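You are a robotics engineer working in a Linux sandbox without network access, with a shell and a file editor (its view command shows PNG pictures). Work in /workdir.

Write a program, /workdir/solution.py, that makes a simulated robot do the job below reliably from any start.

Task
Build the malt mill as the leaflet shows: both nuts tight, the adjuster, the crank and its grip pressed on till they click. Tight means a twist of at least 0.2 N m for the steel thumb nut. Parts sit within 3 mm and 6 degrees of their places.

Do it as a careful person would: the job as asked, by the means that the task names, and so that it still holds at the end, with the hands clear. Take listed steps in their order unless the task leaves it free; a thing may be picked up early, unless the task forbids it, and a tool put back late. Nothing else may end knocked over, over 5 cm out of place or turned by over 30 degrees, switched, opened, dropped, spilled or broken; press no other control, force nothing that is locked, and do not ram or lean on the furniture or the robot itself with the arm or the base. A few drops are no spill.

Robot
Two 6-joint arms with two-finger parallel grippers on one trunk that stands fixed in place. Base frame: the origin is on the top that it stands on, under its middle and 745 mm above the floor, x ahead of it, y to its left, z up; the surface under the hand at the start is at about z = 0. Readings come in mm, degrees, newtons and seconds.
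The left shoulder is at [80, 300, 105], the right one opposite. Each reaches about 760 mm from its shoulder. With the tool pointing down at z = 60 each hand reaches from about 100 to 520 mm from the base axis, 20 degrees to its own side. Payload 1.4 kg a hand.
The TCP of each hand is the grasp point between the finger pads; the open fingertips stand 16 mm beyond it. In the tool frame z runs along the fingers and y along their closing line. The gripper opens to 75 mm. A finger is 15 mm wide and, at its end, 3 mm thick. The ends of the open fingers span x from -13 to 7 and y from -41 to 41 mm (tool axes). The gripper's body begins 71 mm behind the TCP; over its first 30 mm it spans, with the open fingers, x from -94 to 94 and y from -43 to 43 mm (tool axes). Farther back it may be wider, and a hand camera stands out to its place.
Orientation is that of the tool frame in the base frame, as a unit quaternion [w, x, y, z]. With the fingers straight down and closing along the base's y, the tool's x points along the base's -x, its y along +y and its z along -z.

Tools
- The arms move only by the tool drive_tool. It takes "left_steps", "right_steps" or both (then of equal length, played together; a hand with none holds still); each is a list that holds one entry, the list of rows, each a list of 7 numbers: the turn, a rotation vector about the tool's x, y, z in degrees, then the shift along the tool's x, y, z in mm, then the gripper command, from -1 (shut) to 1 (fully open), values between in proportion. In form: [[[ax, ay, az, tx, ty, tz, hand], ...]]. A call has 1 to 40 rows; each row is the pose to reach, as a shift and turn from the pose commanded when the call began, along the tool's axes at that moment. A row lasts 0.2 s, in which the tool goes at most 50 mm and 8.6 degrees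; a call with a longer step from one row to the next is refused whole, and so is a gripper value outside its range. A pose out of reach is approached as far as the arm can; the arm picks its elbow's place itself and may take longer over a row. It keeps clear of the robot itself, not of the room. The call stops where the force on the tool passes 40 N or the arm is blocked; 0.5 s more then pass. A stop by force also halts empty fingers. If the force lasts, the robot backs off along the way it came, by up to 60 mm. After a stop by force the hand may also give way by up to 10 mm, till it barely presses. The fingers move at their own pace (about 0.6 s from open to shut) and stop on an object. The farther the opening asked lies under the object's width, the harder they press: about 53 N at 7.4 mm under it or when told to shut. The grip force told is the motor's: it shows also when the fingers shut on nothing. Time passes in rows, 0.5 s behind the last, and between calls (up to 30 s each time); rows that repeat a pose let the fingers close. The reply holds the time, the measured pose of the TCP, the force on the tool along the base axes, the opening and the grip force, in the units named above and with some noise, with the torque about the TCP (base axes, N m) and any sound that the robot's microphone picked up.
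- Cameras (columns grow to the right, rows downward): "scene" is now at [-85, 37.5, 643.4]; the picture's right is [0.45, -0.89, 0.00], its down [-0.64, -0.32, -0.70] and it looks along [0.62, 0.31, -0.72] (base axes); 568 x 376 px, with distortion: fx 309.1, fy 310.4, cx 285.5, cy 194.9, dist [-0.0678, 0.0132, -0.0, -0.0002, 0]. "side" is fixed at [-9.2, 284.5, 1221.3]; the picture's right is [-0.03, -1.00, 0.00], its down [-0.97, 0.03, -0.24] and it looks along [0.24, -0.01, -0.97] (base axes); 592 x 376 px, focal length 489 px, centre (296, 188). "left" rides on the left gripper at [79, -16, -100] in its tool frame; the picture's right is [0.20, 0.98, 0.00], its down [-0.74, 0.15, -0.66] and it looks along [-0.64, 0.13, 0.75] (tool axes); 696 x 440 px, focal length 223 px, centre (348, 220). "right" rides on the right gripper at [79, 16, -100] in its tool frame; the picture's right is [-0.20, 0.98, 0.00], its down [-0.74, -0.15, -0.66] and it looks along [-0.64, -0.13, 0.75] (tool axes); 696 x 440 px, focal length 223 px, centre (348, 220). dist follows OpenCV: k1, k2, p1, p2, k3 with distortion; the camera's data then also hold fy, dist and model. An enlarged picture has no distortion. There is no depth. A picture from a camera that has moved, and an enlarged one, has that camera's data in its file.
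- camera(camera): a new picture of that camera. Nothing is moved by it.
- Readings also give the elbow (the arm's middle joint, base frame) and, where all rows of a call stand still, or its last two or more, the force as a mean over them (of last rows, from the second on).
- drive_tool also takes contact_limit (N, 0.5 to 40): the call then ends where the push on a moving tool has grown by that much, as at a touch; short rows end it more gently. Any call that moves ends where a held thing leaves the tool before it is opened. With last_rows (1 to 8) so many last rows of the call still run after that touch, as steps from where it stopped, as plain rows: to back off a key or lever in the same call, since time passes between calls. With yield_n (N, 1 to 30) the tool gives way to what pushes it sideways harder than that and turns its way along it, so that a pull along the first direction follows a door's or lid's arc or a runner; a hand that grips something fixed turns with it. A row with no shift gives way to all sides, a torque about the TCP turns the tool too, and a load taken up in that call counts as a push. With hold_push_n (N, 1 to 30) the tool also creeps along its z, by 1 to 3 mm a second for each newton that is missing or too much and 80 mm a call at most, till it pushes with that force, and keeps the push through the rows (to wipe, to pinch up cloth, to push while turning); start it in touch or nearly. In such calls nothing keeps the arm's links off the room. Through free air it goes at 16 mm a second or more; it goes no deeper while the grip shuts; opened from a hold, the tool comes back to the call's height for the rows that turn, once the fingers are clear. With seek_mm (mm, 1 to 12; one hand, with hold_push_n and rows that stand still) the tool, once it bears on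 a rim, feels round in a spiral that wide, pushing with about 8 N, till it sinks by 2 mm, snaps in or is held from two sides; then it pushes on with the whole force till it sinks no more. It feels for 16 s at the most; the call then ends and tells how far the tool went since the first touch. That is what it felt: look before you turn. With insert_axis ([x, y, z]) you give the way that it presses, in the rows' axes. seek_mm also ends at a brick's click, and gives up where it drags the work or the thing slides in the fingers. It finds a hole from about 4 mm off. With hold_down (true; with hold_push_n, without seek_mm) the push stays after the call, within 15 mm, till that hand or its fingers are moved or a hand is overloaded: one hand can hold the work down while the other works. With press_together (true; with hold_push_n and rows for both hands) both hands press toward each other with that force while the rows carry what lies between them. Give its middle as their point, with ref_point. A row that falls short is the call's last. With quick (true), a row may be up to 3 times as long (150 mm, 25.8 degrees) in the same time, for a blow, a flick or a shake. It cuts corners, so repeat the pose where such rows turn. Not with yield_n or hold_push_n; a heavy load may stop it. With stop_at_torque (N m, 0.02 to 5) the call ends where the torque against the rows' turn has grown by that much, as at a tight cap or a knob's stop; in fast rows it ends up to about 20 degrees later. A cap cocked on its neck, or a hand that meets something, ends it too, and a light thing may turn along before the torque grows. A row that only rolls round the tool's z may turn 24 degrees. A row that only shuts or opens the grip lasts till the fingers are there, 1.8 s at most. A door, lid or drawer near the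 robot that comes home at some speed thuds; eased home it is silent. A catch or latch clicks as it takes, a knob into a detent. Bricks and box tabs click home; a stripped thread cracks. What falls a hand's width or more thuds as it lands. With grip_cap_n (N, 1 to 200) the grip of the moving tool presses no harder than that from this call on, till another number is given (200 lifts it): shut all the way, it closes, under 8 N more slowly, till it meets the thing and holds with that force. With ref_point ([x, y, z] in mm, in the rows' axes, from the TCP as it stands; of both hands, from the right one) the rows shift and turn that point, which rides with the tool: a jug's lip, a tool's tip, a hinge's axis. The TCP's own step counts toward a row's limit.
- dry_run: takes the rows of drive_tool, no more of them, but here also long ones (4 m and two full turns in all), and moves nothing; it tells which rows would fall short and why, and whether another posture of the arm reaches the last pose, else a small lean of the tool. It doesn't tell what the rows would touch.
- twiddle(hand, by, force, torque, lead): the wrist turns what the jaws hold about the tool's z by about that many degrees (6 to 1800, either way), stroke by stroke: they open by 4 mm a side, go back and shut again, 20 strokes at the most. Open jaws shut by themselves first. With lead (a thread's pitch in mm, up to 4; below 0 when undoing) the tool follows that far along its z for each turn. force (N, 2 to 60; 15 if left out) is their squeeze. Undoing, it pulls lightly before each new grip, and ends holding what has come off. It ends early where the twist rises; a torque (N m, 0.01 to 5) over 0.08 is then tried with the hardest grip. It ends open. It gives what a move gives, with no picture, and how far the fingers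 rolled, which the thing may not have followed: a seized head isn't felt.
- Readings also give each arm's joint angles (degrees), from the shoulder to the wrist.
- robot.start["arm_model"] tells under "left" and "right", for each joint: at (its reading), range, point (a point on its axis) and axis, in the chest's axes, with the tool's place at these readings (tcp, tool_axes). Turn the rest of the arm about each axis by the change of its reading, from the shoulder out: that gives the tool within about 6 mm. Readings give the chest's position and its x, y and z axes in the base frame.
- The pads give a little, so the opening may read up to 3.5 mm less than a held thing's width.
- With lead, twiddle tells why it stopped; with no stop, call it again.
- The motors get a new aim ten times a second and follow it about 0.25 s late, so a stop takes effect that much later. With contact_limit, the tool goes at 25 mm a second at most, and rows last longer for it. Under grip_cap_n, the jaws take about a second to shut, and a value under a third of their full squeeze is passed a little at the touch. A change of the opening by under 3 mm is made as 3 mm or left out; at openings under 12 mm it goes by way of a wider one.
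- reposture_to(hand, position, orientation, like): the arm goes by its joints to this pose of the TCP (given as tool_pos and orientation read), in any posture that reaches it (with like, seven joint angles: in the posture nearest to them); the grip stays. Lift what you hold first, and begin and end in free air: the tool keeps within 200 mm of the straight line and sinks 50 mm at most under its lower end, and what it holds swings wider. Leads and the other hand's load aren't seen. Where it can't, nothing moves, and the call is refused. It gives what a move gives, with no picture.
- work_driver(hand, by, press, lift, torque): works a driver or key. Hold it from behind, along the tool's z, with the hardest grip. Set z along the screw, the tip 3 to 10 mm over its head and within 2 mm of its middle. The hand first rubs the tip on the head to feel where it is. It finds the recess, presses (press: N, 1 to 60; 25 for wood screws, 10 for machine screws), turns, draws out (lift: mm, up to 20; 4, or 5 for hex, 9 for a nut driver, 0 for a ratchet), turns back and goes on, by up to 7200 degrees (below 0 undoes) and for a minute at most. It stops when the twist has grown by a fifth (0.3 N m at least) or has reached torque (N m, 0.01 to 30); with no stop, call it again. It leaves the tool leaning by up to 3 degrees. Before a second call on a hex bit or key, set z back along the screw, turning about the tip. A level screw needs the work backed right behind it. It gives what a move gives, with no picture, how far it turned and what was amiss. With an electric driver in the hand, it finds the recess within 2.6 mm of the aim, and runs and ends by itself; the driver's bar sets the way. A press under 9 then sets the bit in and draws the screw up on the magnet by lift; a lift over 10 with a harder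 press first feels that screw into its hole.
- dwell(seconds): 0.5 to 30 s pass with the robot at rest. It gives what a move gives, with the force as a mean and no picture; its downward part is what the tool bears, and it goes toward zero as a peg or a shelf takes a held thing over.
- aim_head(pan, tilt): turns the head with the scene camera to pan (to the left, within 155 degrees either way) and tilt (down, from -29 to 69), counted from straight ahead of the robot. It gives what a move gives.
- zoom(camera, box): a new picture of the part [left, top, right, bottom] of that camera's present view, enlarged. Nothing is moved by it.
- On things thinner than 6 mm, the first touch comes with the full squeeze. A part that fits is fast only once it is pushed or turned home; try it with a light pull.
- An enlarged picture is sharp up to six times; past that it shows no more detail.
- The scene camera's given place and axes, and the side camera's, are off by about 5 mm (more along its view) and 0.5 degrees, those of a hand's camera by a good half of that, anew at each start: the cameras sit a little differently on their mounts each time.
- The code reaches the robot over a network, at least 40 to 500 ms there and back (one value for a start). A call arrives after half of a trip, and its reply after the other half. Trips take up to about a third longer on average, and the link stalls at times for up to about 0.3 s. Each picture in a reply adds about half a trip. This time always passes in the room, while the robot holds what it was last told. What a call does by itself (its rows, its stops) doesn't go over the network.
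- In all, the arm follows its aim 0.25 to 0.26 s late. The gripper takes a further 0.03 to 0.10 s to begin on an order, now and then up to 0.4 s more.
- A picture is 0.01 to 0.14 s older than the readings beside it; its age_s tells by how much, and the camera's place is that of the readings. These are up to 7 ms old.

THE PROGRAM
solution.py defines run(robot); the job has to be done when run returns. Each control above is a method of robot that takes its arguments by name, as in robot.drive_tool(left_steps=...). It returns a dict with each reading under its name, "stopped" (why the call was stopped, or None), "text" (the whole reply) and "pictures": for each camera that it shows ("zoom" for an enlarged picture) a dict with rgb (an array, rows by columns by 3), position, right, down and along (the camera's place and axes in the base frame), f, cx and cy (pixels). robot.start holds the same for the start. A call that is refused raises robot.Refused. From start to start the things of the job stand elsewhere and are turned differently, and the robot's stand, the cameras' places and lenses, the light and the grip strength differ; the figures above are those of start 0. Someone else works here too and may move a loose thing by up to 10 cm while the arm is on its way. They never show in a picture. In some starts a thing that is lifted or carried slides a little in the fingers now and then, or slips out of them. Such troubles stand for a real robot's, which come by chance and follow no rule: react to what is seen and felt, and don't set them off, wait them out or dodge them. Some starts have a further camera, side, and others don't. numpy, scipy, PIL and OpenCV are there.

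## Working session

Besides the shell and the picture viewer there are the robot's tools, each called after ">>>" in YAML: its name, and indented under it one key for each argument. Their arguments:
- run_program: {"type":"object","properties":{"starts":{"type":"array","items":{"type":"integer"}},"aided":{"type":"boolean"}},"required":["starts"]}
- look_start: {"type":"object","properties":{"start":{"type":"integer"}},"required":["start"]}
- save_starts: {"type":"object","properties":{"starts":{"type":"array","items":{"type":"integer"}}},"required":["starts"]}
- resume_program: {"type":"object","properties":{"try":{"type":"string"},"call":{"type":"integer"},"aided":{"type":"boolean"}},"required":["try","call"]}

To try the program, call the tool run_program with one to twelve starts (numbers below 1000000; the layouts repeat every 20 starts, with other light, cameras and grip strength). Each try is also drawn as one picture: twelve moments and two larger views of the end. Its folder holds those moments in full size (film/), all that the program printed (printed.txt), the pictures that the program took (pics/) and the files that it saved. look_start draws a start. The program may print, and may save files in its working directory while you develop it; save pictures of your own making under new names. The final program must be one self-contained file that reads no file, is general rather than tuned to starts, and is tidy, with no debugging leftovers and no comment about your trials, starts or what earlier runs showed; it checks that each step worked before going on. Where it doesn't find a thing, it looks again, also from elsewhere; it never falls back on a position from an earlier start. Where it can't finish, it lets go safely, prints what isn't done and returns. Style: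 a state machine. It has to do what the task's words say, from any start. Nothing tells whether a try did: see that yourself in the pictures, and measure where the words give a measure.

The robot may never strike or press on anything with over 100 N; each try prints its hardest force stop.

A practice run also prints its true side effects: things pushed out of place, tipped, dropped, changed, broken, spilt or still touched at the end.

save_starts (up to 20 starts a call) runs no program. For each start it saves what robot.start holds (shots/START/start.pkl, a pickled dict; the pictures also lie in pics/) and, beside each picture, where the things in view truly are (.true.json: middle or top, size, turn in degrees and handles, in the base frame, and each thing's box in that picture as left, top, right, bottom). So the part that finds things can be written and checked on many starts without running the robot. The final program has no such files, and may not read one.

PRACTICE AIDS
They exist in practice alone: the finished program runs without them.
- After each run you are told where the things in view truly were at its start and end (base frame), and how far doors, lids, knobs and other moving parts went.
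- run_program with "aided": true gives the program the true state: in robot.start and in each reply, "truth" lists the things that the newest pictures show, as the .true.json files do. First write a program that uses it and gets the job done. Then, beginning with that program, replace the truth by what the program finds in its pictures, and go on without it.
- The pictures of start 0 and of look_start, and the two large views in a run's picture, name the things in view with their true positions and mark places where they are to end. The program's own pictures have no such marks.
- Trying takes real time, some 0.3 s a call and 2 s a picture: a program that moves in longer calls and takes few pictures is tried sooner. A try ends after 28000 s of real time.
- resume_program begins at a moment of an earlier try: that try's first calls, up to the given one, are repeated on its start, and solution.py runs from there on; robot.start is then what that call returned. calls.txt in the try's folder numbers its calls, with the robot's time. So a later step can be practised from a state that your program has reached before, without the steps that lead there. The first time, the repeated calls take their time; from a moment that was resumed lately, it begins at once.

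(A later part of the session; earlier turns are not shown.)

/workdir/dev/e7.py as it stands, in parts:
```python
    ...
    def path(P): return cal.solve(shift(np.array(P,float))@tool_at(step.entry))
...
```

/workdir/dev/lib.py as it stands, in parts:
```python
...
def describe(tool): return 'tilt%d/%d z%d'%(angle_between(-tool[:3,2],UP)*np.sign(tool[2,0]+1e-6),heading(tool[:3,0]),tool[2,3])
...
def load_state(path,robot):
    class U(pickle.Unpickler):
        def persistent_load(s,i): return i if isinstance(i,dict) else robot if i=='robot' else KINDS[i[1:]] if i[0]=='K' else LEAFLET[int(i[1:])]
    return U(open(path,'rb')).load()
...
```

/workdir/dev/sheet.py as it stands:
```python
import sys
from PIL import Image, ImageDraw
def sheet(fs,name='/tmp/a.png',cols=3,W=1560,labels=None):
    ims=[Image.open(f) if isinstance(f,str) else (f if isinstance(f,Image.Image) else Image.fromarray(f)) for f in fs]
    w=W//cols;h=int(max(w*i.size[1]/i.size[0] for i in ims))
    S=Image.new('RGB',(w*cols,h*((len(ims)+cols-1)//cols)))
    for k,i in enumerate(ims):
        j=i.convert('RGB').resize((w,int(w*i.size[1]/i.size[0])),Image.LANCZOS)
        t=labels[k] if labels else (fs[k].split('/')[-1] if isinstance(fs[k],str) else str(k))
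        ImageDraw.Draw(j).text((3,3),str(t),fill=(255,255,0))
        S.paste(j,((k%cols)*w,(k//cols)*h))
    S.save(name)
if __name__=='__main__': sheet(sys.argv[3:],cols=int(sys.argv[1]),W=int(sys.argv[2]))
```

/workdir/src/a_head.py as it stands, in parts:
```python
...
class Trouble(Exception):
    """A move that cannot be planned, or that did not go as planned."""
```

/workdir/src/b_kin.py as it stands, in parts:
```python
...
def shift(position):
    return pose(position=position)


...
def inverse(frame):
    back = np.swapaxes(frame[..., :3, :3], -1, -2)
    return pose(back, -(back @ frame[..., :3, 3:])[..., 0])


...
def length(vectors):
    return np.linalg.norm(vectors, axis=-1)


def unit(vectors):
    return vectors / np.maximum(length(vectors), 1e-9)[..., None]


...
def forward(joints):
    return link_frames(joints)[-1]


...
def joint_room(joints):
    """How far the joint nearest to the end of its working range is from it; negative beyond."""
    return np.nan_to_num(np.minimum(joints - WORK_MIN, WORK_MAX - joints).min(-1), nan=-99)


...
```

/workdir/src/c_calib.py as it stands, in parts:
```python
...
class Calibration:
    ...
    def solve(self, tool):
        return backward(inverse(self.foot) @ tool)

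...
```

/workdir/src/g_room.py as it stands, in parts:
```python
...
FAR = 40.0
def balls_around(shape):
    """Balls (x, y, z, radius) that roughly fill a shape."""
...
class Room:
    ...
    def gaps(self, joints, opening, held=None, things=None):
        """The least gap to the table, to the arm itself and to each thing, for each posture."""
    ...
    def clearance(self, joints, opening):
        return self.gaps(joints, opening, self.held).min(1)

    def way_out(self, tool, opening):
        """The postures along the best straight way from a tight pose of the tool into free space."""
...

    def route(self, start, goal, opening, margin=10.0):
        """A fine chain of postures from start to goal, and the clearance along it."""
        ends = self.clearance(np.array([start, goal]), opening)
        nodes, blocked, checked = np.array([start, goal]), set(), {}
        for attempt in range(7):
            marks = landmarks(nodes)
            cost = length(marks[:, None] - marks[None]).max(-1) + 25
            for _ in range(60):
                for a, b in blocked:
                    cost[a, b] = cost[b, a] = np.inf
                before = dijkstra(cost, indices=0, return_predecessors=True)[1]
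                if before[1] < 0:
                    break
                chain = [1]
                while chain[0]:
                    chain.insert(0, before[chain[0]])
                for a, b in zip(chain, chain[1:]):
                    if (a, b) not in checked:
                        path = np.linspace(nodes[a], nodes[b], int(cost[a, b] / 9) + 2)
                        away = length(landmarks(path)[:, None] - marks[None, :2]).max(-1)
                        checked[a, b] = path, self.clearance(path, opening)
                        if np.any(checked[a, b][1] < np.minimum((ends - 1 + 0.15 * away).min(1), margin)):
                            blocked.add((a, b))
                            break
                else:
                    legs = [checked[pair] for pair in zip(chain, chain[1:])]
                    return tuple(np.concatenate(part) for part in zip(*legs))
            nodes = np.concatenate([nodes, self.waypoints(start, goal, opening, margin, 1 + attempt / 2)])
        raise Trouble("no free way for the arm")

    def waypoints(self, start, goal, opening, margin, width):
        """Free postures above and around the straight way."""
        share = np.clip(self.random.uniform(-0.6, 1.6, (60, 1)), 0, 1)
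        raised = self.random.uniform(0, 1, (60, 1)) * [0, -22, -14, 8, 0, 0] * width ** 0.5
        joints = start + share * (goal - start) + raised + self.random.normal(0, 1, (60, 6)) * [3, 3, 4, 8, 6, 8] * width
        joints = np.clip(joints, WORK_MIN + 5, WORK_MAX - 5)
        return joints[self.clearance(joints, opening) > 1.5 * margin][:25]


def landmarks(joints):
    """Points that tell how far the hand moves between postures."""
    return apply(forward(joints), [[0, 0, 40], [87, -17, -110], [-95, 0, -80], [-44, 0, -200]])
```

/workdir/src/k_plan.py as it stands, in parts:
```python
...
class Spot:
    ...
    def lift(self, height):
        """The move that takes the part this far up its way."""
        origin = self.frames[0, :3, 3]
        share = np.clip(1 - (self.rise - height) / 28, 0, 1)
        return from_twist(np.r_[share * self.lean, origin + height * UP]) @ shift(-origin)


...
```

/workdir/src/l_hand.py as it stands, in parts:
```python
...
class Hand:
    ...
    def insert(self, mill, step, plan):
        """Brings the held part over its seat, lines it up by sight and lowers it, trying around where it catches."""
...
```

>>> resume_program:
  try: "018_start10"
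  call: 112

```text
start 10: the program crashed; ended at 290 s after 57 calls; force stops 0; side effects: mm idle is still touched; picture: runs/020_start10/film.png
truly, at the start (base frame, mm): bronze bush middle [262.0, 579.0, 20.0], turned -107.0 degrees; bronze bush middle [368.0, 609.0, 20.0], turned 24.0 degrees; bronze bush middle [232.0, 260.0, 20.0], turned -46.0 degrees; bronze bush middle [238.0, 651.0, 20.0], turned 30.0 degrees; long drive roller middle [482.0, 434.0, 28.0], turned 68.0 degrees; short idler roller middle [363.0, 518.0, 28.0], turned -91.0 degrees; white thrust ring middle [418.0, 674.0, 17.0], turned 139.0 degrees; black spacer tube middle [470.0, 150.0, 59.0], turned -90.0 degrees; white thrust ring middle [382.0, 465.0, 17.0], turned 146.0 degrees; black spacer tube middle [470.0, 80.0, 59.0], turned -90.0 degrees; red end plate middle [460.0, 320.0, 27.0], turned -90.0 degrees; steel thumb nut middle [337.0, 135.0, 20.0], turned 179.0 degrees; steel thumb nut middle [255.0, 135.0, 20.0], turned -15.0 degrees; yellow gap adjuster middle [314.0, 55.0, 20.0], turned -65.0 degrees; green crank middle [413.0, 95.0, 23.0], turned -80.0 degrees; wooden crank grip middle [151.0, 38.0, 11.0], turned 54.0 degrees
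truly, at the end (base frame, mm): bronze bush middle [315.0, 337.0, 41.0], turned -112.0 degrees; bronze bush middle [315.0, 304.0, 41.0], turned -86.0 degrees; bronze bush middle [232.0, 260.0, 20.0], turned -46.0 degrees; bronze bush middle [238.0, 651.0, 20.0], turned 30.0 degrees; long drive roller middle [315.0, 338.0, 106.0], turned 64.0 degrees; short idler roller middle [362.0, 517.0, 56.0], turned -91.0 degrees; white thrust ring middle [418.0, 674.0, 17.0], turned 139.0 degrees; black spacer tube middle [470.0, 150.0, 59.0], turned -90.0 degrees; white thrust ring middle [382.0, 465.0, 17.0], turned 146.0 degrees; black spacer tube middle [470.0, 80.0, 59.0], turned -90.0 degrees; red end plate middle [460.0, 320.0, 27.0], turned -90.0 degrees; steel thumb nut middle [337.0, 135.0, 20.0], turned 178.0 degrees; steel thumb nut middle [255.0, 135.0, 20.0], turned -16.0 degrees; yellow gap adjuster middle [314.0, 55.0, 20.0], turned -65.0 degrees; green crank middle [413.0, 95.0, 23.0], turned -80.0 degrees; wooden crank grip middle [151.0, 38.0, 11.0], turned 54.0 degrees
Traceback (most recent call last):
  File "solution.py", line 3, in run
    def run(robot): h.run(robot,until=11,state={ 4:'018_start4:130', 10:'018_start10:112',})
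                    ~~~~~^^^^^^^^^^^^^^^^^^^^^^^^^^^^^^^^^^^^^^^^^^^^^^^^^^^^^^^^^^^^^^^^^^^
  File "/workdir/dev/h.py", line 22, in run
    b.advance();save_state(b,robot,b.state.name)
    ~~~~~~~~~^^
  File "/workdir/src/m_builder.py", line 39, in advance
    self.state = getattr(self, self.state.name.lower())()
                 ~~~~~~~~~~~~~~~~~~~~~~~~~~~~~~~~~~~~~~^^
  File "/workdir/src/m_builder.py", line 106, in insert
    height = self.hand.insert(self.mill, self.step, self.plan)
  File "/workdir/src/l_hand.py", line 186, in insert
    self.come_in(tool_at(height))
    ~~~~~~~~~~~~^^^^^^^^^^^^^^^^^
  File "/workdir/src/l_hand.py", line 89, in come_in
    self.arm.travel(path[-1], opening)
    ~~~~~~~~~~~~~~~^^^^^^^^^^^^^^^^^^^
  File "/workdir/src/h_arm.py", line 95, in travel
    self.glide(*self.room.route(self.target, goal, max(self.width, jaws or 0)), jaws=jaws)
                ~~~~~~~~~~~~~~~^^^^^^^^^^^^^^^^^^^^^^^^^^^^^^^^^^^^^^^^^^^^^^^
  File "/workdir/src/g_room.py", line 121, in route
    raise Trouble("no free way for the arm")
lib.Trouble: no free way for the arm
```

```bash
cd /workdir; cat runs/020_start10/log.txt; cd dev; python sheet.py 4 1600 ../runs/020_start10/ov/*.jpg
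```

```text
inspect long roller [ 2.4 -1.1 8.6] [ -3.6  -9.2 -179.5 -135.9  54.5  -0.3] #1 #2 @116
STATE GRASP @116
PLAN 2 long roller 31.04 32 5 tilt26/164 z39 tilt-70/162 z71 True @116
sight long roller 0.51 [ 0.2 0.5 0.1 -0.2 -0.9 2.5] #3 @118
sight long roller 0.48 [ 0.  0.  0.3 -0.4 0.2 0.2] #4 @123
sight long roller 0.51 [-0. -0.1 -0.1 0. -0.3 -0.7] #5 @128
sight long roller 0.53 [-0. -0. -0.1 0.3 -0.6 0.3] #6 @133
miss [-0.2 -0.2 0.2 -0.8 0.5 -2.3] 42.00 @133
shut 31.00 54.50 [-0.6 0.3 -1.5] @134
lifted [ 3.1 0.7 -1.8] [ 0.1 -0.5 -4.5] @136
held 0.57 0.57 [ 0.  0.1 -0.1 -0.4 0.1 1. ] 31.00 #7 @137
STATE INSERT @137
held 0.55 0.41 [-0. -0.1 0.1 -0.1 -0.  0.1] 31.00 #8 #9 @141
mill 0.43 [-0.1 -0.1 0.8 -1. -0.9 -0. ] #10 #11 @141
go 19 (0, 0, 0) [0. 0. 0.] [ 0.3 -0.2 0.8] -4.60 0 @142
go 14.00 (0, 0, 0) [ 0.2 -0.1 0. ] [ 0.5 -0.6 1. ] -4.80 0 @143
go 9.00 (0, 0, 0) [ 0.2 -0.1 0. ] [ 0.9 -0.2 1.9] -4.70 0 @144
go 4.00 (0, 0, 0) [ 0.2 -0.1 0. ] [ 0.5 -0.1 1. ] -4.50 0 @145
go -1.00 (0, 0, 0) [ 0.2 -0.1 0. ] [0.7 0.6 1.3] -4.10 0 @146
press 8.00 [-0.2 2. -1. ] [-1.4 0.6 9.4] 0 @147
height -0.68 @148
STATE CHECK @151
mill 0.54 [-0.  0.1 -0.8 1.6 0.7 -0.3] #12 #13 @154
check 0.59 [ 0.  0. -0. -0.2 1.1 0.1] #14 @154
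STATE INSPECT @154
inspect short roller [0.1 1.3 8.6] [ -0.3  -9.4 -179.3 134.1  0.3  -0.2] #15 #16 @158
STATE GRASP @158
PLAN 3 short roller 23.48 32 5 tilt-40/174 z35 tilt50/78 z97 True @158
sight short roller 0.44 [-0. -0.2 -0.2 -1.3 -0.5 0.9] #17 @160
sight short roller 0.50 [-0. -0.1 -0.1 0. -0.5 -0.1] #18 @163
sight short roller 0.47 [ 0.  0.2 0.1 0.  0.4 -0.3] #19 @165
miss [0. 0.6 0.2 0.2 0.4 0.1] 42.00 @165
shut 30.70 55.40 [ 0.3 0.6 -1.4] @166
lifted [-0.9 -1.4 -4.6] [ 0.3 -0.3 -5.4] @168
held 0.44 0.45 [-0.2 -0.1 -0.2 -1.1 0.7 -1.2] 30.70 #20 @169
STATE INSERT @169
```

View /tmp/a.png

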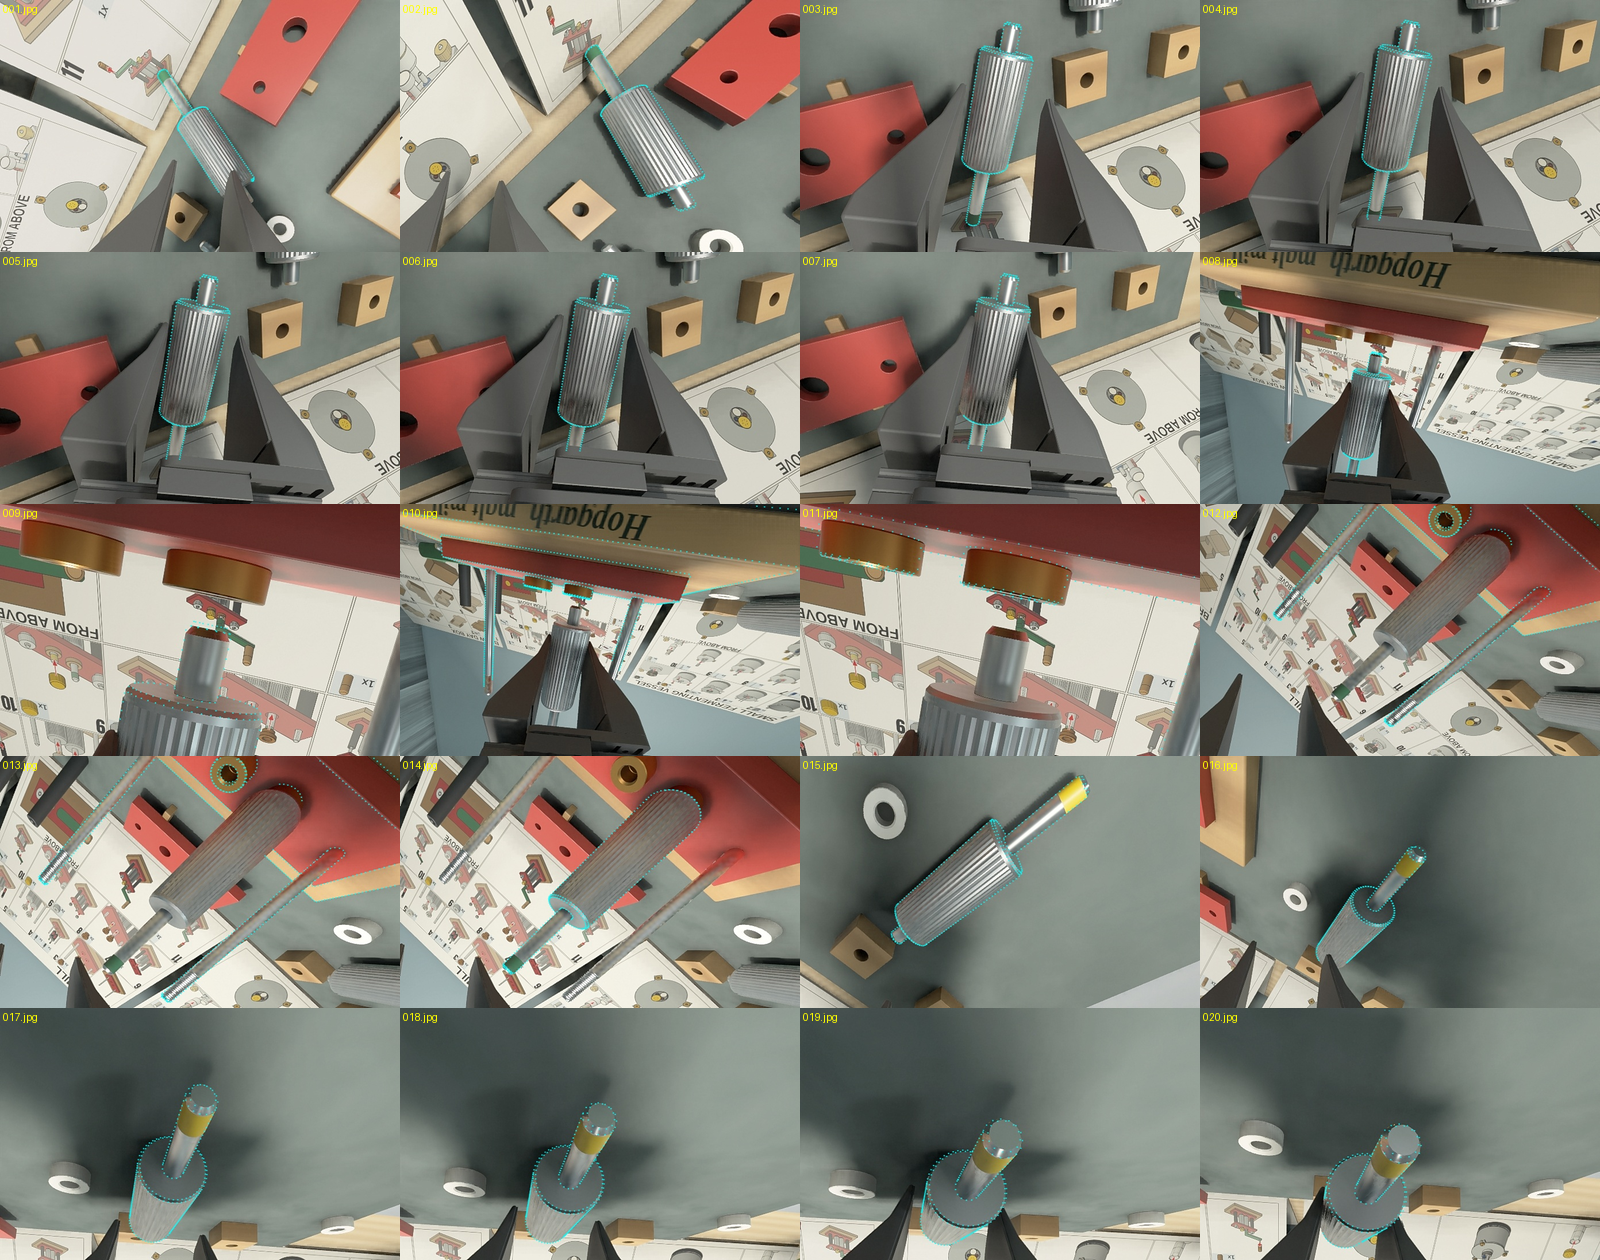

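```bash
cd /workdir/dev; cat > r1.py <<'E'
from lib import *
import h,__main__
b=load_state('/workdir/runs/020_start10/states/169.pkl',None);room,arm,plan,step=b.room,b.arm,b.plan,b.step
tool=plan.spot.lift(20)@plan.target@inverse(room.held.frame)
print(describe(tool),tool[:3,3]);path=room.way_out(tool,arm.width);print(len(path),path[0],path[-1],arm.target)
print([t.kind.name for t in room.things])
for q in(path[0],path[-1],arm.target): print(room.gaps(q[None],arm.width,room.held), forward(q)[:3,3])
for k in range(5):
    t=time.time()
    try: p,c=room.route(arm.target,path[-1],arm.width);print(len(p),c.min(),time.time()-t)
    except Trouble as e: print(e,time.time()-t)
P=np.linspace(arm.target,path[-1],20);print(room.clearance(P,arm.width),room.gaps(P,arm.width,room.held).argmin(1))
E
OMP_NUM_THREADS=1 python r1.py
```

```text
tilt49/78 z117 [306.84 300.37 117.3 ]
7 [ 34.67  10.74 118.18  76.33 133.87 -56.98] [ 35.16  12.5  112.61  80.56 133.66 -56.37] [-42.24   1.6  122.37  22.09  68.19 -38.14]
['base', 'bench', 'block', 'block', 'block', 'block', 'block', 'block', 'block', 'bush', 'bush', 'ring', 'tube', 'ring', 'tube', 'end plate', 'nut', 'nut', 'adjuster', 'crank', 'grip', 'bush', 'bush', 'long roller']
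[[40.   40.   40.    2.15 36.5  40.   40.   40.   40.   40.   40.   40.   40.   40.   40.   40.   40.   40.   40.   40.   40.   40.   40.   40.   13.06 -0.1  -1.4 ]] [308.49 300.59 115.13]
[[40.   40.   40.    8.93 40.   40.   40.   40.   40.   40.   40.   40.   40.   40.   40.   40.   40.   40.   40.   40.   40.   40.   40.   40.   30.97 14.37  9.8 ]] [318.69 290.61 129.15]
[[40.   40.   40.   40.   26.49 40.   40.   40.   40.   40.   40.   40.   40.   40.   40.   40.   39.61 40.   40.   40.   40.   40.   40.   40.   40.   40.   40.  ]] [357.4  520.68  64.59]
no free way for the arm 5.2179553508758545
no free way for the arm 6.041842460632324
no free way for the arm 6.470494031906128
no free way for the arm 6.09380841255188
no free way for the arm 5.744619846343994
[ 26.49  18.2    5.58  -2.04  -4.47 -10.51 -15.57 -20.77 -23.79 -22.39 -28.66 -24.16 -22.75 -21.85 -25.61 -30.61 -27.87 -16.12  -3.07   8.93] [ 4  4 16 16  4  4  3  3  3  3 26  3  3  3 26 26 26 26 26  3]
```

```bash
cd /workdir/dev; cat p4.py; cd ..; python - <<'E'
s=open('src/g_room.py').read()
old=s[s.index("    def waypoints("):s.index("def landmarks")]
new='''    def waypoints(self, start, goal, opening, margin, width):
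        """Free postures above both ends and above the straight way between them."""
        share = np.clip(self.random.uniform(-0.3, 1.3, (60, 1)), 0, 1)
        raised = self.random.uniform(0, 1, (60, 1)) * [0, -22, -14, 8, 0, 0] * width ** 0.5
        groups = [start + share * (goal - start) + raised + self.random.normal(0, 1, (60, 6)) * [3, 3, 4, 8, 6, 8] * width]
        for end in (start, goal):
            away = self.random.normal(UP, 0.25 * width, (40, 3)) * self.random.uniform(20, 170, (40, 1))
            groups.append(self.calibration.solve(shift(away) @ self.calibration.tool(end)))
        groups = [np.clip(group[np.isfinite(group).all(1)], WORK_MIN + 4, WORK_MAX - 4) for group in groups]
        return np.concatenate([group[self.clearance(group, opening) > 1.5 * margin][:8] for group in groups if len(group)])


'''
s=s.replace(old,new).replace("for _ in range(60):\n                for a, b in blocked","for _ in range(120):\n                for a, b in blocked")
open('src/g_room.py','w').write(s)
E
cd dev;OMP_NUM_THREADS=1 python r1.py | tail -6
```

```text
from lib import *
from collections import Counter
s=0;room=Room();bench=Thing(BENCH,shift([360,320,0]));base=Thing(BASE,bench.frame@shift([-45,0,41.6])@turn(2,90))
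p=[t for t in truth_things(truth(s)) if t.kind is CRANK][0];others=[base,bench]+surroundings(bench.frame)+TRUNK+[Thing(st.kind,base.frame@shift(st.seat)) for st in LEAFLET[:14]]
G=grasps_of(CRANK);print(Counter(g.width for g in G),p.frame)
def show(n,o):
    print(n,Counter(g.width for g in o.grasps))
    for w in (22,21.2,8,6.8):
        I=[i for i,g in enumerate(o.grasps) if g.width==w][:3]
        for i in I: print('   ',w,'%.1f'%o.costs[i],describe(o.frames[i]@o.grasps[i].frame),apply(o.grasps[i].frame,PAD_POINTS[1]),backward(o.frames[i]@o.grasps[i].frame).round())
show('start',Options(room,Spot(alike(p),25),G,others,5))
g=goal_of(LEAFLET[14],base);show('goal',Options(room,g,G,others,5));show('goal nopush',Options(room,replace(g,push=0),G,others,4))
for yaw in (-45,45,90): show('goal yaw %d'%yaw,Options(room,replace(g,frames=g.frames@turn(2,yaw)),G,others,5))
no free way for the arm 11.884291887283325
no free way for the arm 10.923232555389404
no free way for the arm 15.323530673980713
no free way for the arm 8.678632497787476
no free way for the arm 11.290681600570679
[ 26.49  18.2    5.58  -2.04  -4.47 -10.51 -15.57 -20.77 -23.79 -22.39 -28.66 -24.16 -22.75 -21.85 -25.61 -30.61 -27.87 -16.12  -3.07   8.93] [ 4  4 16 16  4  4  3  3  3  3 26  3  3  3 26 26 26 26 26  3]
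```

```bash
cd /workdir/dev; cat > r2.py <<'E'
exec(open('r1.py').read().split('for k in range(5)')[0])
T=room.calibration.tool(path[-1])
for d in ([0,0,1],[1,0,1],[-1,0,1],[1,0,0],[1,0,.5]):
    P=room.calibration.solve(shift(np.outer(np.arange(0,170,12),unit(np.array(d,float))))@T);g=room.gaps(np.nan_to_num(P),arm.width,room.held)
    print(d,g.min(1).round(),g.argmin(1),joint_room(P).round())
print(balls_around(SHORT_ROLLER.shape))
E
OMP_NUM_THREADS=1 python r2.py | tail -32
```

```text
tilt49/78 z117 [306.84 300.37 117.3 ]
7 [ 34.67  10.74 118.18  76.33 133.87 -56.98] [ 35.16  12.5  112.61  80.56 133.66 -56.37] [-42.24   1.6  122.37  22.09  68.19 -38.14]
['base', 'bench', 'block', 'block', 'block', 'block', 'block', 'block', 'block', 'bush', 'bush', 'ring', 'tube', 'ring', 'tube', 'end plate', 'nut', 'nut', 'adjuster', 'crank', 'grip', 'bush', 'bush', 'long roller']
[[40.   40.   40.    2.15 36.5  40.   40.   40.   40.   40.   40.   40.   40.   40.   40.   40.   40.   40.   40.   40.   40.   40.   40.   40.   13.06 -0.1  -1.4 ]] [308.49 300.59 115.13]
[[40.   40.   40.    8.93 40.   40.   40.   40.   40.   40.   40.   40.   40.   40.   40.   40.   40.   40.   40.   40.   40.   40.   40.   40.   30.97 14.37  9.8 ]] [318.69 290.61 129.15]
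[[40.   40.   40.   40.   26.49 40.   40.   40.   40.   40.   40.   40.   40.   40.   40.   40.   39.61 40.   40.   40.   40.   40.   40.   40.   40.   40.   40.  ]] [357.4  520.68  64.59]
[0, 0, 1] [ 9.  9.  9.  9. 11. 13. 13. 14. 17. 24. 30. 38. 40. 40. 40.] [ 3  3  3  3  3  3  3  3  3  3 26 26  0  0  0] [  7.   5.   2.  -1.  -3.  -6.  -9. -11. -14. -17. -19. -22. -25. -28. -31.]
[1, 0, 1] [ 9.  1. -7. -4.  4. 13. 23. 31. 40. 40. 40. 40. 40. 40. 40.] [3 3 3 3 3 3 3 3 0 0 0 0 0 0 0] [  7.   6.   5.   3.   2.   0.  -2.  -3.  -5.  -7.  -9. -11. -13. -16. -19.]
[-1, 0, 1] [ 9.  6. -3. -6.  3. 12. 22. 33. 40. 40. 40. 40. 40. 40. 40.] [3 3 3 3 3 3 3 3 0 0 0 0 0 0 0] [  7.   5.   3.  -0.  -3.  -5.  -8. -11. -14. -16. -19. -22. -25. -28. -31.]
[1, 0, 0] [  9.  -3. -11.  -5.   6.  17.  28.  35.  24.  14.   6.   1.   1.   3.   3.] [ 3  3  3  3  3  3  3 15 15 15 15 15 15 15 15] [ 7.  8.  9.  9.  9. 10. 10. 10.  9.  9.  9.  8.  8.  7.  5.]
[1, 0, 0.5] [  9.  -1. -11.  -1.   5.  15.  26.  36.  40.  40.  40.  40.  40.  40.  40.] [3 3 3 3 3 3 3 3 0 0 0 0 0 0 0] [  7.   7.   6.   5.   5.   4.   3.   2.   1.  -1.  -2.  -4.  -6.  -8. -10.]
[[  0.     0.     0.5    4.6 ]
 [  0.     0.     3.5    5.75]
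 [  0.     0.    13.5    5.75]
 [  0.     0.    16.5   17.25]
 [  0.     0.    25.    18.4 ]
 [  0.     0.    39.5   18.4 ]
 [  0.     0.    54.    18.4 ]
 [  0.     0.    68.5   18.4 ]
 [  0.     0.    83.    18.4 ]
 [  0.     0.    91.5   17.25]
 [  0.     0.    94.5    5.75]
 [  0.     0.   106.17   5.75]
 [  0.     0.   117.83   5.75]
 [  0.     0.   129.5    5.75]
 [  0.     0.   132.5    4.6 ]]
```

```bash
cd /workdir; python - <<'E'
s=open('src/g_room.py').read()
old=s[s.index("    def route("):s.index("def landmarks")]
new='''    def route(self, start, goal, opening):
        """A fine chain of postures from start to goal, and the clearance along it."""
        nodes, legs = np.array([start, goal]), {}
        ends = self.clearance(nodes, opening)

        def tightest(a, b):
            if (a, b) not in legs:
                path = np.linspace(nodes[a], nodes[b], int(spans[a, b] / 9) + 2)
                gaps = self.clearance(path, opening)
                excused = (ends - 1 + 0.15 * length(landmarks(path)[:, None] - marks[None, :2]).max(-1)).min(1)
                legs[a, b] = path, gaps, gaps[gaps < excused].min(initial=FAR)
            return legs[a, b][2]

        for attempt, margin in enumerate((10, 10, 9, 7, 6, 5, 4, 4)):
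            marks = landmarks(nodes)
            spans = length(marks[:, None] - marks[None]).max(-1) + 25
            for _ in range(100):
                costs = spans * (1 + spans / 300 * (attempt > 1))
                for (a, b), (_, _, gap) in legs.items():
                    costs[a, b] = np.inf if gap < margin else spans[a, b]
                before = dijkstra(costs, indices=0, return_predecessors=True)[1]
                if before[1] < 0:
                    break
                chain = [1]
                while chain[0]:
                    chain.insert(0, before[chain[0]])
                pairs = list(zip(chain, chain[1:]))
                if all(tightest(a, b) >= margin for a, b in pairs):
                    return [np.concatenate([legs[pair][index] for pair in pairs]) for index in (0, 1)]
            nodes = np.concatenate([nodes, self.waypoints(start, goal, opening, 1 + attempt / 2)] + [
                self.climb(end, opening) for end, gap in zip(nodes, ends) if attempt % 2 and gap < 25])
        raise Trouble("no free way for the arm")

    def waypoints(self, start, goal, opening, width):
        """Free postures above and around the straight way."""
        share = np.clip(self.random.uniform(-0.6, 1.6, (60, 1)), 0, 1)
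        raised = self.random.uniform(0, 1, (60, 1)) * [0, -22, -14, 8, 0, 0] * width ** 0.5
        joints = start + share * (goal - start) + raised + self.random.normal(0, 1, (60, 6)) * [3, 3, 4, 8, 6, 8] * width
        joints = np.clip(joints, WORK_MIN + 5, WORK_MAX - 5)
        return joints[self.clearance(joints, opening) > 15][:16]

    def climb(self, joints, opening):
        """Postures that lead from a tight one up into free space."""
        chain = [joints]
        for _ in range(15):
            steps = self.random.normal([0, -0.7, -0.5, 0.3, 0, 0], [0.5, 1, 1, 1.5, 1.5, 1.5], (40, 6))
            tries = np.clip(chain[-1] + steps, WORK_MIN + 4, WORK_MAX - 4)
            worth = np.minimum(self.clearance(tries, opening), 25) + 0.3 * forward(tries)[:, 2, 3]
            chain.append(tries[worth.argmax()])
        return chain[3::3]


'''
s=s.replace(old,new)
open('src/g_room.py','w').write(s)
E
cd dev;OMP_NUM_THREADS=1 python r1.py | tail -6
```

```text
84 8.40997288375043 1.6111161708831787
80 7.709065767258329 1.8233964443206787
80 8.474964571820376 2.1122539043426514
87 6.5120343905103475 2.55523681640625
85 7.067286836805685 2.0311479568481445
[ 26.49  18.2    5.58  -2.04  -4.47 -10.51 -15.57 -20.77 -23.79 -22.39 -28.66 -24.16 -22.75 -21.85 -25.61 -30.61 -27.87 -16.12  -3.07   8.93] [ 4  4 16 16  4  4  3  3  3  3 26  3  3  3 26 26 26 26 26  3]
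```

```bash
cd /workdir; ./go 11 020_start10:169
```

```text
(no output)
```

>>> resume_program:
  try: "020_start10"
  call: 169

```text
start 10: the program ran to its end; ended at 834 s after 312 calls; force stops 0; side effects: none; picture: runs/021_start10/film.png
truly, at the start (base frame, mm): bronze bush middle [262.0, 579.0, 20.0], turned -107.0 degrees; bronze bush middle [368.0, 609.0, 20.0], turned 24.0 degrees; bronze bush middle [232.0, 260.0, 20.0], turned -46.0 degrees; bronze bush middle [238.0, 651.0, 20.0], turned 30.0 degrees; long drive roller middle [482.0, 434.0, 28.0], turned 68.0 degrees; short idler roller middle [363.0, 518.0, 28.0], turned -91.0 degrees; white thrust ring middle [418.0, 674.0, 17.0], turned 139.0 degrees; black spacer tube middle [470.0, 150.0, 59.0], turned -90.0 degrees; white thrust ring middle [382.0, 465.0, 17.0], turned 146.0 degrees; black spacer tube middle [470.0, 80.0, 59.0], turned -90.0 degrees; red end plate middle [460.0, 320.0, 27.0], turned -90.0 degrees; steel thumb nut middle [337.0, 135.0, 20.0], turned 179.0 degrees; steel thumb nut middle [255.0, 135.0, 20.0], turned -15.0 degrees; yellow gap adjuster middle [314.0, 55.0, 20.0], turned -65.0 degrees; green crank middle [413.0, 95.0, 23.0], turned -80.0 degrees; wooden crank grip middle [151.0, 38.0, 11.0], turned 54.0 degrees
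truly, at the end (base frame, mm): bronze bush middle [316.0, 337.0, 41.0], turned -112.0 degrees; bronze bush middle [315.0, 304.0, 41.0], turned -87.0 degrees; bronze bush middle [316.0, 337.0, 144.0], turned 4.0 degrees; bronze bush middle [316.0, 304.0, 144.0], turned -61.0 degrees; long drive roller middle [316.0, 337.0, 106.0], turned 64.0 degrees; short idler roller middle [316.0, 304.0, 100.0], turned 133.0 degrees; white thrust ring middle [317.0, 337.0, 130.0], turned 101.0 degrees; black spacer tube middle [332.0, 383.0, 89.0], turned -92.0 degrees; white thrust ring middle [316.0, 304.0, 130.0], turned -132.0 degrees; black spacer tube middle [316.0, 260.0, 89.0], turned -44.0 degrees; red end plate middle [316.0, 321.0, 140.0], turned -90.0 degrees; steel thumb nut middle [337.0, 135.0, 20.0], turned 179.0 degrees; steel thumb nut middle [255.0, 135.0, 20.0], turned -15.0 degrees; yellow gap adjuster middle [314.0, 55.0, 20.0], turned -65.0 degrees; green crank middle [413.0, 95.0, 23.0], turned -80.0 degrees; wooden crank grip middle [151.0, 38.0, 11.0], turned 54.0 degrees
```

```bash
cd /workdir; grep -v "^sight\|^STATE [GI]" runs/021_start10/log.txt | cut -c1-110 | sed 's/(0, 0, 0)/-/' | awk '/^PLAN 6/{p=1} p' | head -150
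```

```text
PLAN 6 tube 10.62 20 5 tilt-50/168 z78 tilt-50/162 z108 True @279
miss [ 0.2 0.1 -0. -0.3 0.2 -0.4] 29.80 @287
shut 18.70 54.50 [-0.2 -0.  0.2] @288
lifted [ 0.7 0.3 -3.4] [-1.5 -0.7 -0.4] @290
held 0.81 0.81 [-0.1 0.7 0.1 1.1 0.2 -0.2] 18.70 #40 @291
held 0.77 0.78 [-0. -0.7 0. -0.1 0.1 0.1] 18.70 #41 #42 @295
mill 0.33 [ 0.  0.3 -2.6 2.6 -1.4 0.1] #43 #44 @295
go 126.20 - [0. 0. 0.] [-0.7 1.  0.4] 0.20 0 @296
go 126.20 - [-0.5 0.7 0. ] [0.2 1. 1. ] -0.40 0 @297
go 126.20 - [-0.4 1.4 0. ] [-0.2 -0.4 0.6] 0.20 0 @298
go 121.20 - [-0.5 1.1 0. ] [ 0.6 -0.4 2.3] 0.40 0 @299
go 116.20 - [-0.5 1.1 0. ] [2.2 0.2 7. ] 3.60 0 @300
go 104.20 - [-0.5 1.1 0. ] [7.6 2.5 8.6] 0.70 0 @301
go 92.20 - [-0.5 1.1 0. ] [8.2 2.7 6.2] 0.20 0 @302
go 80.20 - [-0.5 1.1 0. ] [8.5 3.4 5.4] 0.80 0 @303
go 68.20 - [-0.5 1.1 0. ] [8.8 3.9 5.5] 0.90 0 @304
go 56.20 - [-0.5 1.1 0. ] [9.2 4. 5.9] -0.10 0 @305
go 44.20 - [-0.5 1.1 0. ] [10.  4.7 7.6] 0.10 0 @306
go 32.20 - [-0.5 1.1 0. ] [10.9 4.3 8.8] 0.80 0 @307
go 20.20 - [-0.5 1.1 0. ] [11.8 3.9 9.5] 0.60 0 @308
go 8.20 - [-0.5 1.1 0. ] [12.  3.5 10.4] 0.90 0 @309
go 3.20 - [-0.5 1.1 0. ] [11.8 3.6 9.6] 1.00 0 @310
go -1.80 - [-0.5 1.1 0. ] [12.2 3.8 10.4] 0.80 0 @311
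go -6.80 - [-0.5 1.1 0. ] [12.4 3.7 10.4] 1.60 0 @312
press 8.00 [-0.6 1.4 -2.6] [3.2 0.3 5.4] 0 @313
height 1.03 @314
STATE CHECK @317
mill 0.39 [-0.2 -0.1 1.2 -1.8 1.7 1. ] #45 #46 @320
check 0.05 [-0.2 0.3 -0. -0.2 -0.2 6.3] #47 @320
inspect tube [9.4] [-0.3 -0.2 -3.  0. -0.5 -0.3] #48 #49 @324
PLAN 7 tube 10.55 20 5 tilt-50/165 z70 tilt-50/-150 z99 True @324
miss [-0.  0.1 0.1 0.1 -0.3 -1. ] 29.50 @336
shut 18.50 55.00 [ 0.6 -0.3 -0.7] @337
lifted [ 0.2 -0.2 -4.3] [ 0.4 0.3 -0.8] @339
held 0.84 0.84 [ 0.1 -0.1 -0.1 0. -0.2 -0.1] 18.20 #53 @340
held 0.71 0.71 [ 0.  1. -0.  0.3 0. -0.7] 18.20 #54 #55 @344
mill 0.43 [-0.2 0.2 0.8 -1.4 -1.6 1.3] #56 #57 @344
go 126.20 - [0. 0. 0.] [-0.3 0. -0.1] -0.60 0 @345
go 121.20 - [-0.2 0.  0. ] [-0.2 0.  0.5] -0.40 0 @346
go 116.20 - [-0.2 0.  0. ] [-0.2 0.2 0.4] -0.40 0 @347
go 104.20 - [-0.2 0.  0. ] [-0.2 0.3 0.2] 0.30 0 @348
go 92.20 - [-0.2 0.  0. ] [-0.2 0.5 1. ] 0.60 0 @349
go 80.20 - [-0.2 0.  0. ] [0.2 0.8 1. ] 0.10 0 @350
go 68.20 - [-0.2 0.  0. ] [0.2 1.1 0.9] -0.20 0 @351
go 56.20 - [-0.2 0.  0. ] [0.9 1.5 1.5] -1.00 0 @352
go 44.20 - [-0.2 0.  0. ] [1. 1.3 2.1] 0.50 0 @353
go 32.20 - [-0.2 0.  0. ] [1.1 1.1 2.5] 0.10 0 @354
go 20.20 - [-0.2 0.  0. ] [1. 1.2 4.5] 0.60 0 @355
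go 8.20 - [-0.2 0.  0. ] [1.3 1.9 5. ] 0.50 0 @356
go 3.20 - [-0.2 0.  0. ] [1.3 1.9 5.5] 1.30 0 @357
go -1.80 - [-0.2 0.  0. ] [1.5 1.6 3.8] -0.20 0 @358
go -6.80 - [-0.2 0.  0. ] [1.2 1.5 5.5] 3.50 0 @359
press 8.00 [ 0.5 -0.6 0.9] [0.6 0.2 8.7] 0 @360
height -0.43 @361
STATE CHECK @364
mill 0.38 [-0.1 0.3 0.4 0.8 2. -0.2] #58 #59 @367
check 0.62 [ 0.5 -0.7 -0.  1.4 0.3 -0.3] #60 @367
inspect end plate [10.5] [-0.2 -0.6 -0.2 0.2 0.1 0. ] #61 #62 @371
PLAN 8 end plate 19.02 54 5 tilt9/90 z33 tilt10/90 z145 True @371
miss [ 0.1 0.2 -0.2 0.5 0.2 -0.2] 64.30 @379
shut 53.80 55.40 [-0.4 0.3 -0.6] @380
lifted [-1.2 1.2 -4.5] [-0.6 0.2 -2.4] @382
held 0.65 0.64 [ 0.2 -0.1 0.2 -0.3 -0. -0.2] 53.80 #66 @383
held 0.59 0.59 [ 0.2 0.2 -0.1 0.2 -0.1 -0.3] 53.80 #67 #68 @387
mill 0.54 [-0.1 0.3 -0.  0.1 -0.1 0.9] #69 #70 @387
go 46 - [0. 0. 0.] [-0.7 -0. -0.1] -3.40 0 @388
go 41.00 - [-0.5 -0.  0. ] [ 0.2 -0.  0.1] -1.90 0 @389
go 36.00 - [-0.5 -0.  0. ] [-0.1 -0.  0.8] -1.90 0 @390
go 31.00 - [-0.5 -0.  0. ] [-0.1 -0.6 0.4] -3.30 0 @391
go 26.00 - [-0.5 -0.  0. ] [-0.1 -0.3 1. ] -2.30 0 @392
go 14.00 - [-0.5 -0.  0. ] [-0.  0.  1.5] -1.80 0 @393
go 2.00 - [-0.5 -0.  0. ] [-0.1 0.1 1.3] -1.00 0 @394
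go -3.00 - [-0.5 -0.  0. ] [0. 0.2 3.1] 0.20 0 @395
press 8.00 [-0.4 -0.2 -0.1] [-1.3 -0.7 5.7] 0 @396
height -0.03 @397
STATE CHECK @400
mill 0.36 [ 0.  0.3 0.5 -0.4 -0.5 0.4] #71 #72 @403
check 0.77 [-0.2 -0.3 -0.2 0.2 0.6 0.1] #73 @403
inspect bush [10.2 3.7] [ 0.1 0.4 -4. -0.6 1.  1.8] #74 #75 @407
PLAN 9 bush 18.07 22 5 tilt-39/112 z37 tilt-40/162 z162 True @407
miss [ 0.2 0.2 0. -0.2 -0.7 0.6] 31.70 @415
shut 19.40 55.10 [ 0.  0.4 -0.2] @416
lifted [-0.9 -0.3 -2.9] [ 0.4 1. -0.4] @418
held 0.55 0.56 [-0.1 0.1 0.1 -0.2 -0.1 0.1] 19.40 #79 @419
held 0.58 0.58 [ 0.1 0.1 -0.1 -0.1 0.  0.1] 19.40 #80 #81 @423
mill 0.47 [-0.2 0.3 -0.7 -0.2 -0.4 0.8] #82 #83 @423
go 45 - [0. 0. 0.] [-0.7 -0.1 0.1] -0.60 0 @424
go 40.00 - [-0.5 -0.  0. ] [-0.2 0.3 -1.1] -0.30 0 @425
go 35.00 - [-0.5 -0.  0. ] [-0.2 0.7 0.1] -0.90 0 @426
go 23.00 - [-0.5 -0.  0. ] [-0.3 0.1 -0.5] 0.00 0 @427
go 11.00 - [-0.5 -0.  0. ] [-0.5 0.5 -0.7] -0.10 0 @428
go 6.00 - [-0.5 -0.  0. ] [-0.5 -0.3 2.6] 1.10 0 @429
go 1.00 - [-0.5 -0.  0. ] [-0.4 -0.  0.2] -0.50 0 @430
go -4.00 - [-0.5 -0.  0. ] [-0.2 -0.2 4.1] 3.80 0 @431
press 8.00 [-0.2 0.6 1. ] [0.4 0.4 8. ] 0 @432
height 1.17 @433
STATE CHECK @436
mill 0.43 [-0.2 0.4 0.1 -0.1 -0.1 1. ] #84 #85 @439
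check 0.55 [ 0. -1.2 0. -0. -0.1 0.3] #86 @439
inspect bush [9.5 4.6] [ 0.3 -0.5 -0. -0.8 0.5 2.1] #87 #88 @443
PLAN 10 bush 17.35 22 5 tilt-30/-83 z39 tilt-30/-173 z163 True @443
miss [-0.1 -0.3 0.1 0.7 -0.2 -0.4] 31.40 @457
shut 19.70 55.10 [-0.1 1. -0.2] @458
lifted [-0.4 -0.7 -4.2] [-0.4 -0.8 -0.9] @460
held 0.60 0.60 [-0.  0.1 0.  0. -0.  0.3] 19.70 #93 @461
held 0.62 0.62 [ 0.1 0.2 -0. -0.1 0.  0.2] 19.70 #94 #95 @465
mill 0.45 [-0.2 0.2 0.3 0.5 0.7 0.5] #96 #97 @465
go 33 - [0. 0. 0.] [-0.9 0. -0.3] -0.40 0 @466
go 33 - [-0.6 0.  0. ] [ 0.3 0.1 -0.1] 0.90 0 @467
go 28.00 - [-0.4 0.1 0. ] [-0.2 0.  0.2] -0.50 0 @468
go 23.00 - [-0.4 0.1 0. ] [-0.4 0.1 0.1] -0.50 0 @469
go 11.00 - [-0.4 0.1 0. ] [-0.2 0.1 -0.6] -0.70 0 @470
go 6.00 - [-0.4 0.1 0. ] [-0.2 0.2 0.1] 0.70 0 @471
go 1.00 - [-0.4 0.1 0. ] [-0.5 0.1 -0.2] 0.30 0 @472
go -4.00 - [-0.4 0.1 0. ] [0.2 0.1 4.1] 3.60 0 @473
press 8.00 [0.3 0.3 0.1] [-0.6 0.3 8.3] 0 @474
height 0.23 @475
STATE CHECK @478
mill 0.41 [-0.1 0.2 -0.1 -0.  0.2 0.5] #98 #99 @481
check 0.56 [ 0.4 -1.2 0. -0.2 0.2 0.5] #100 @481
```

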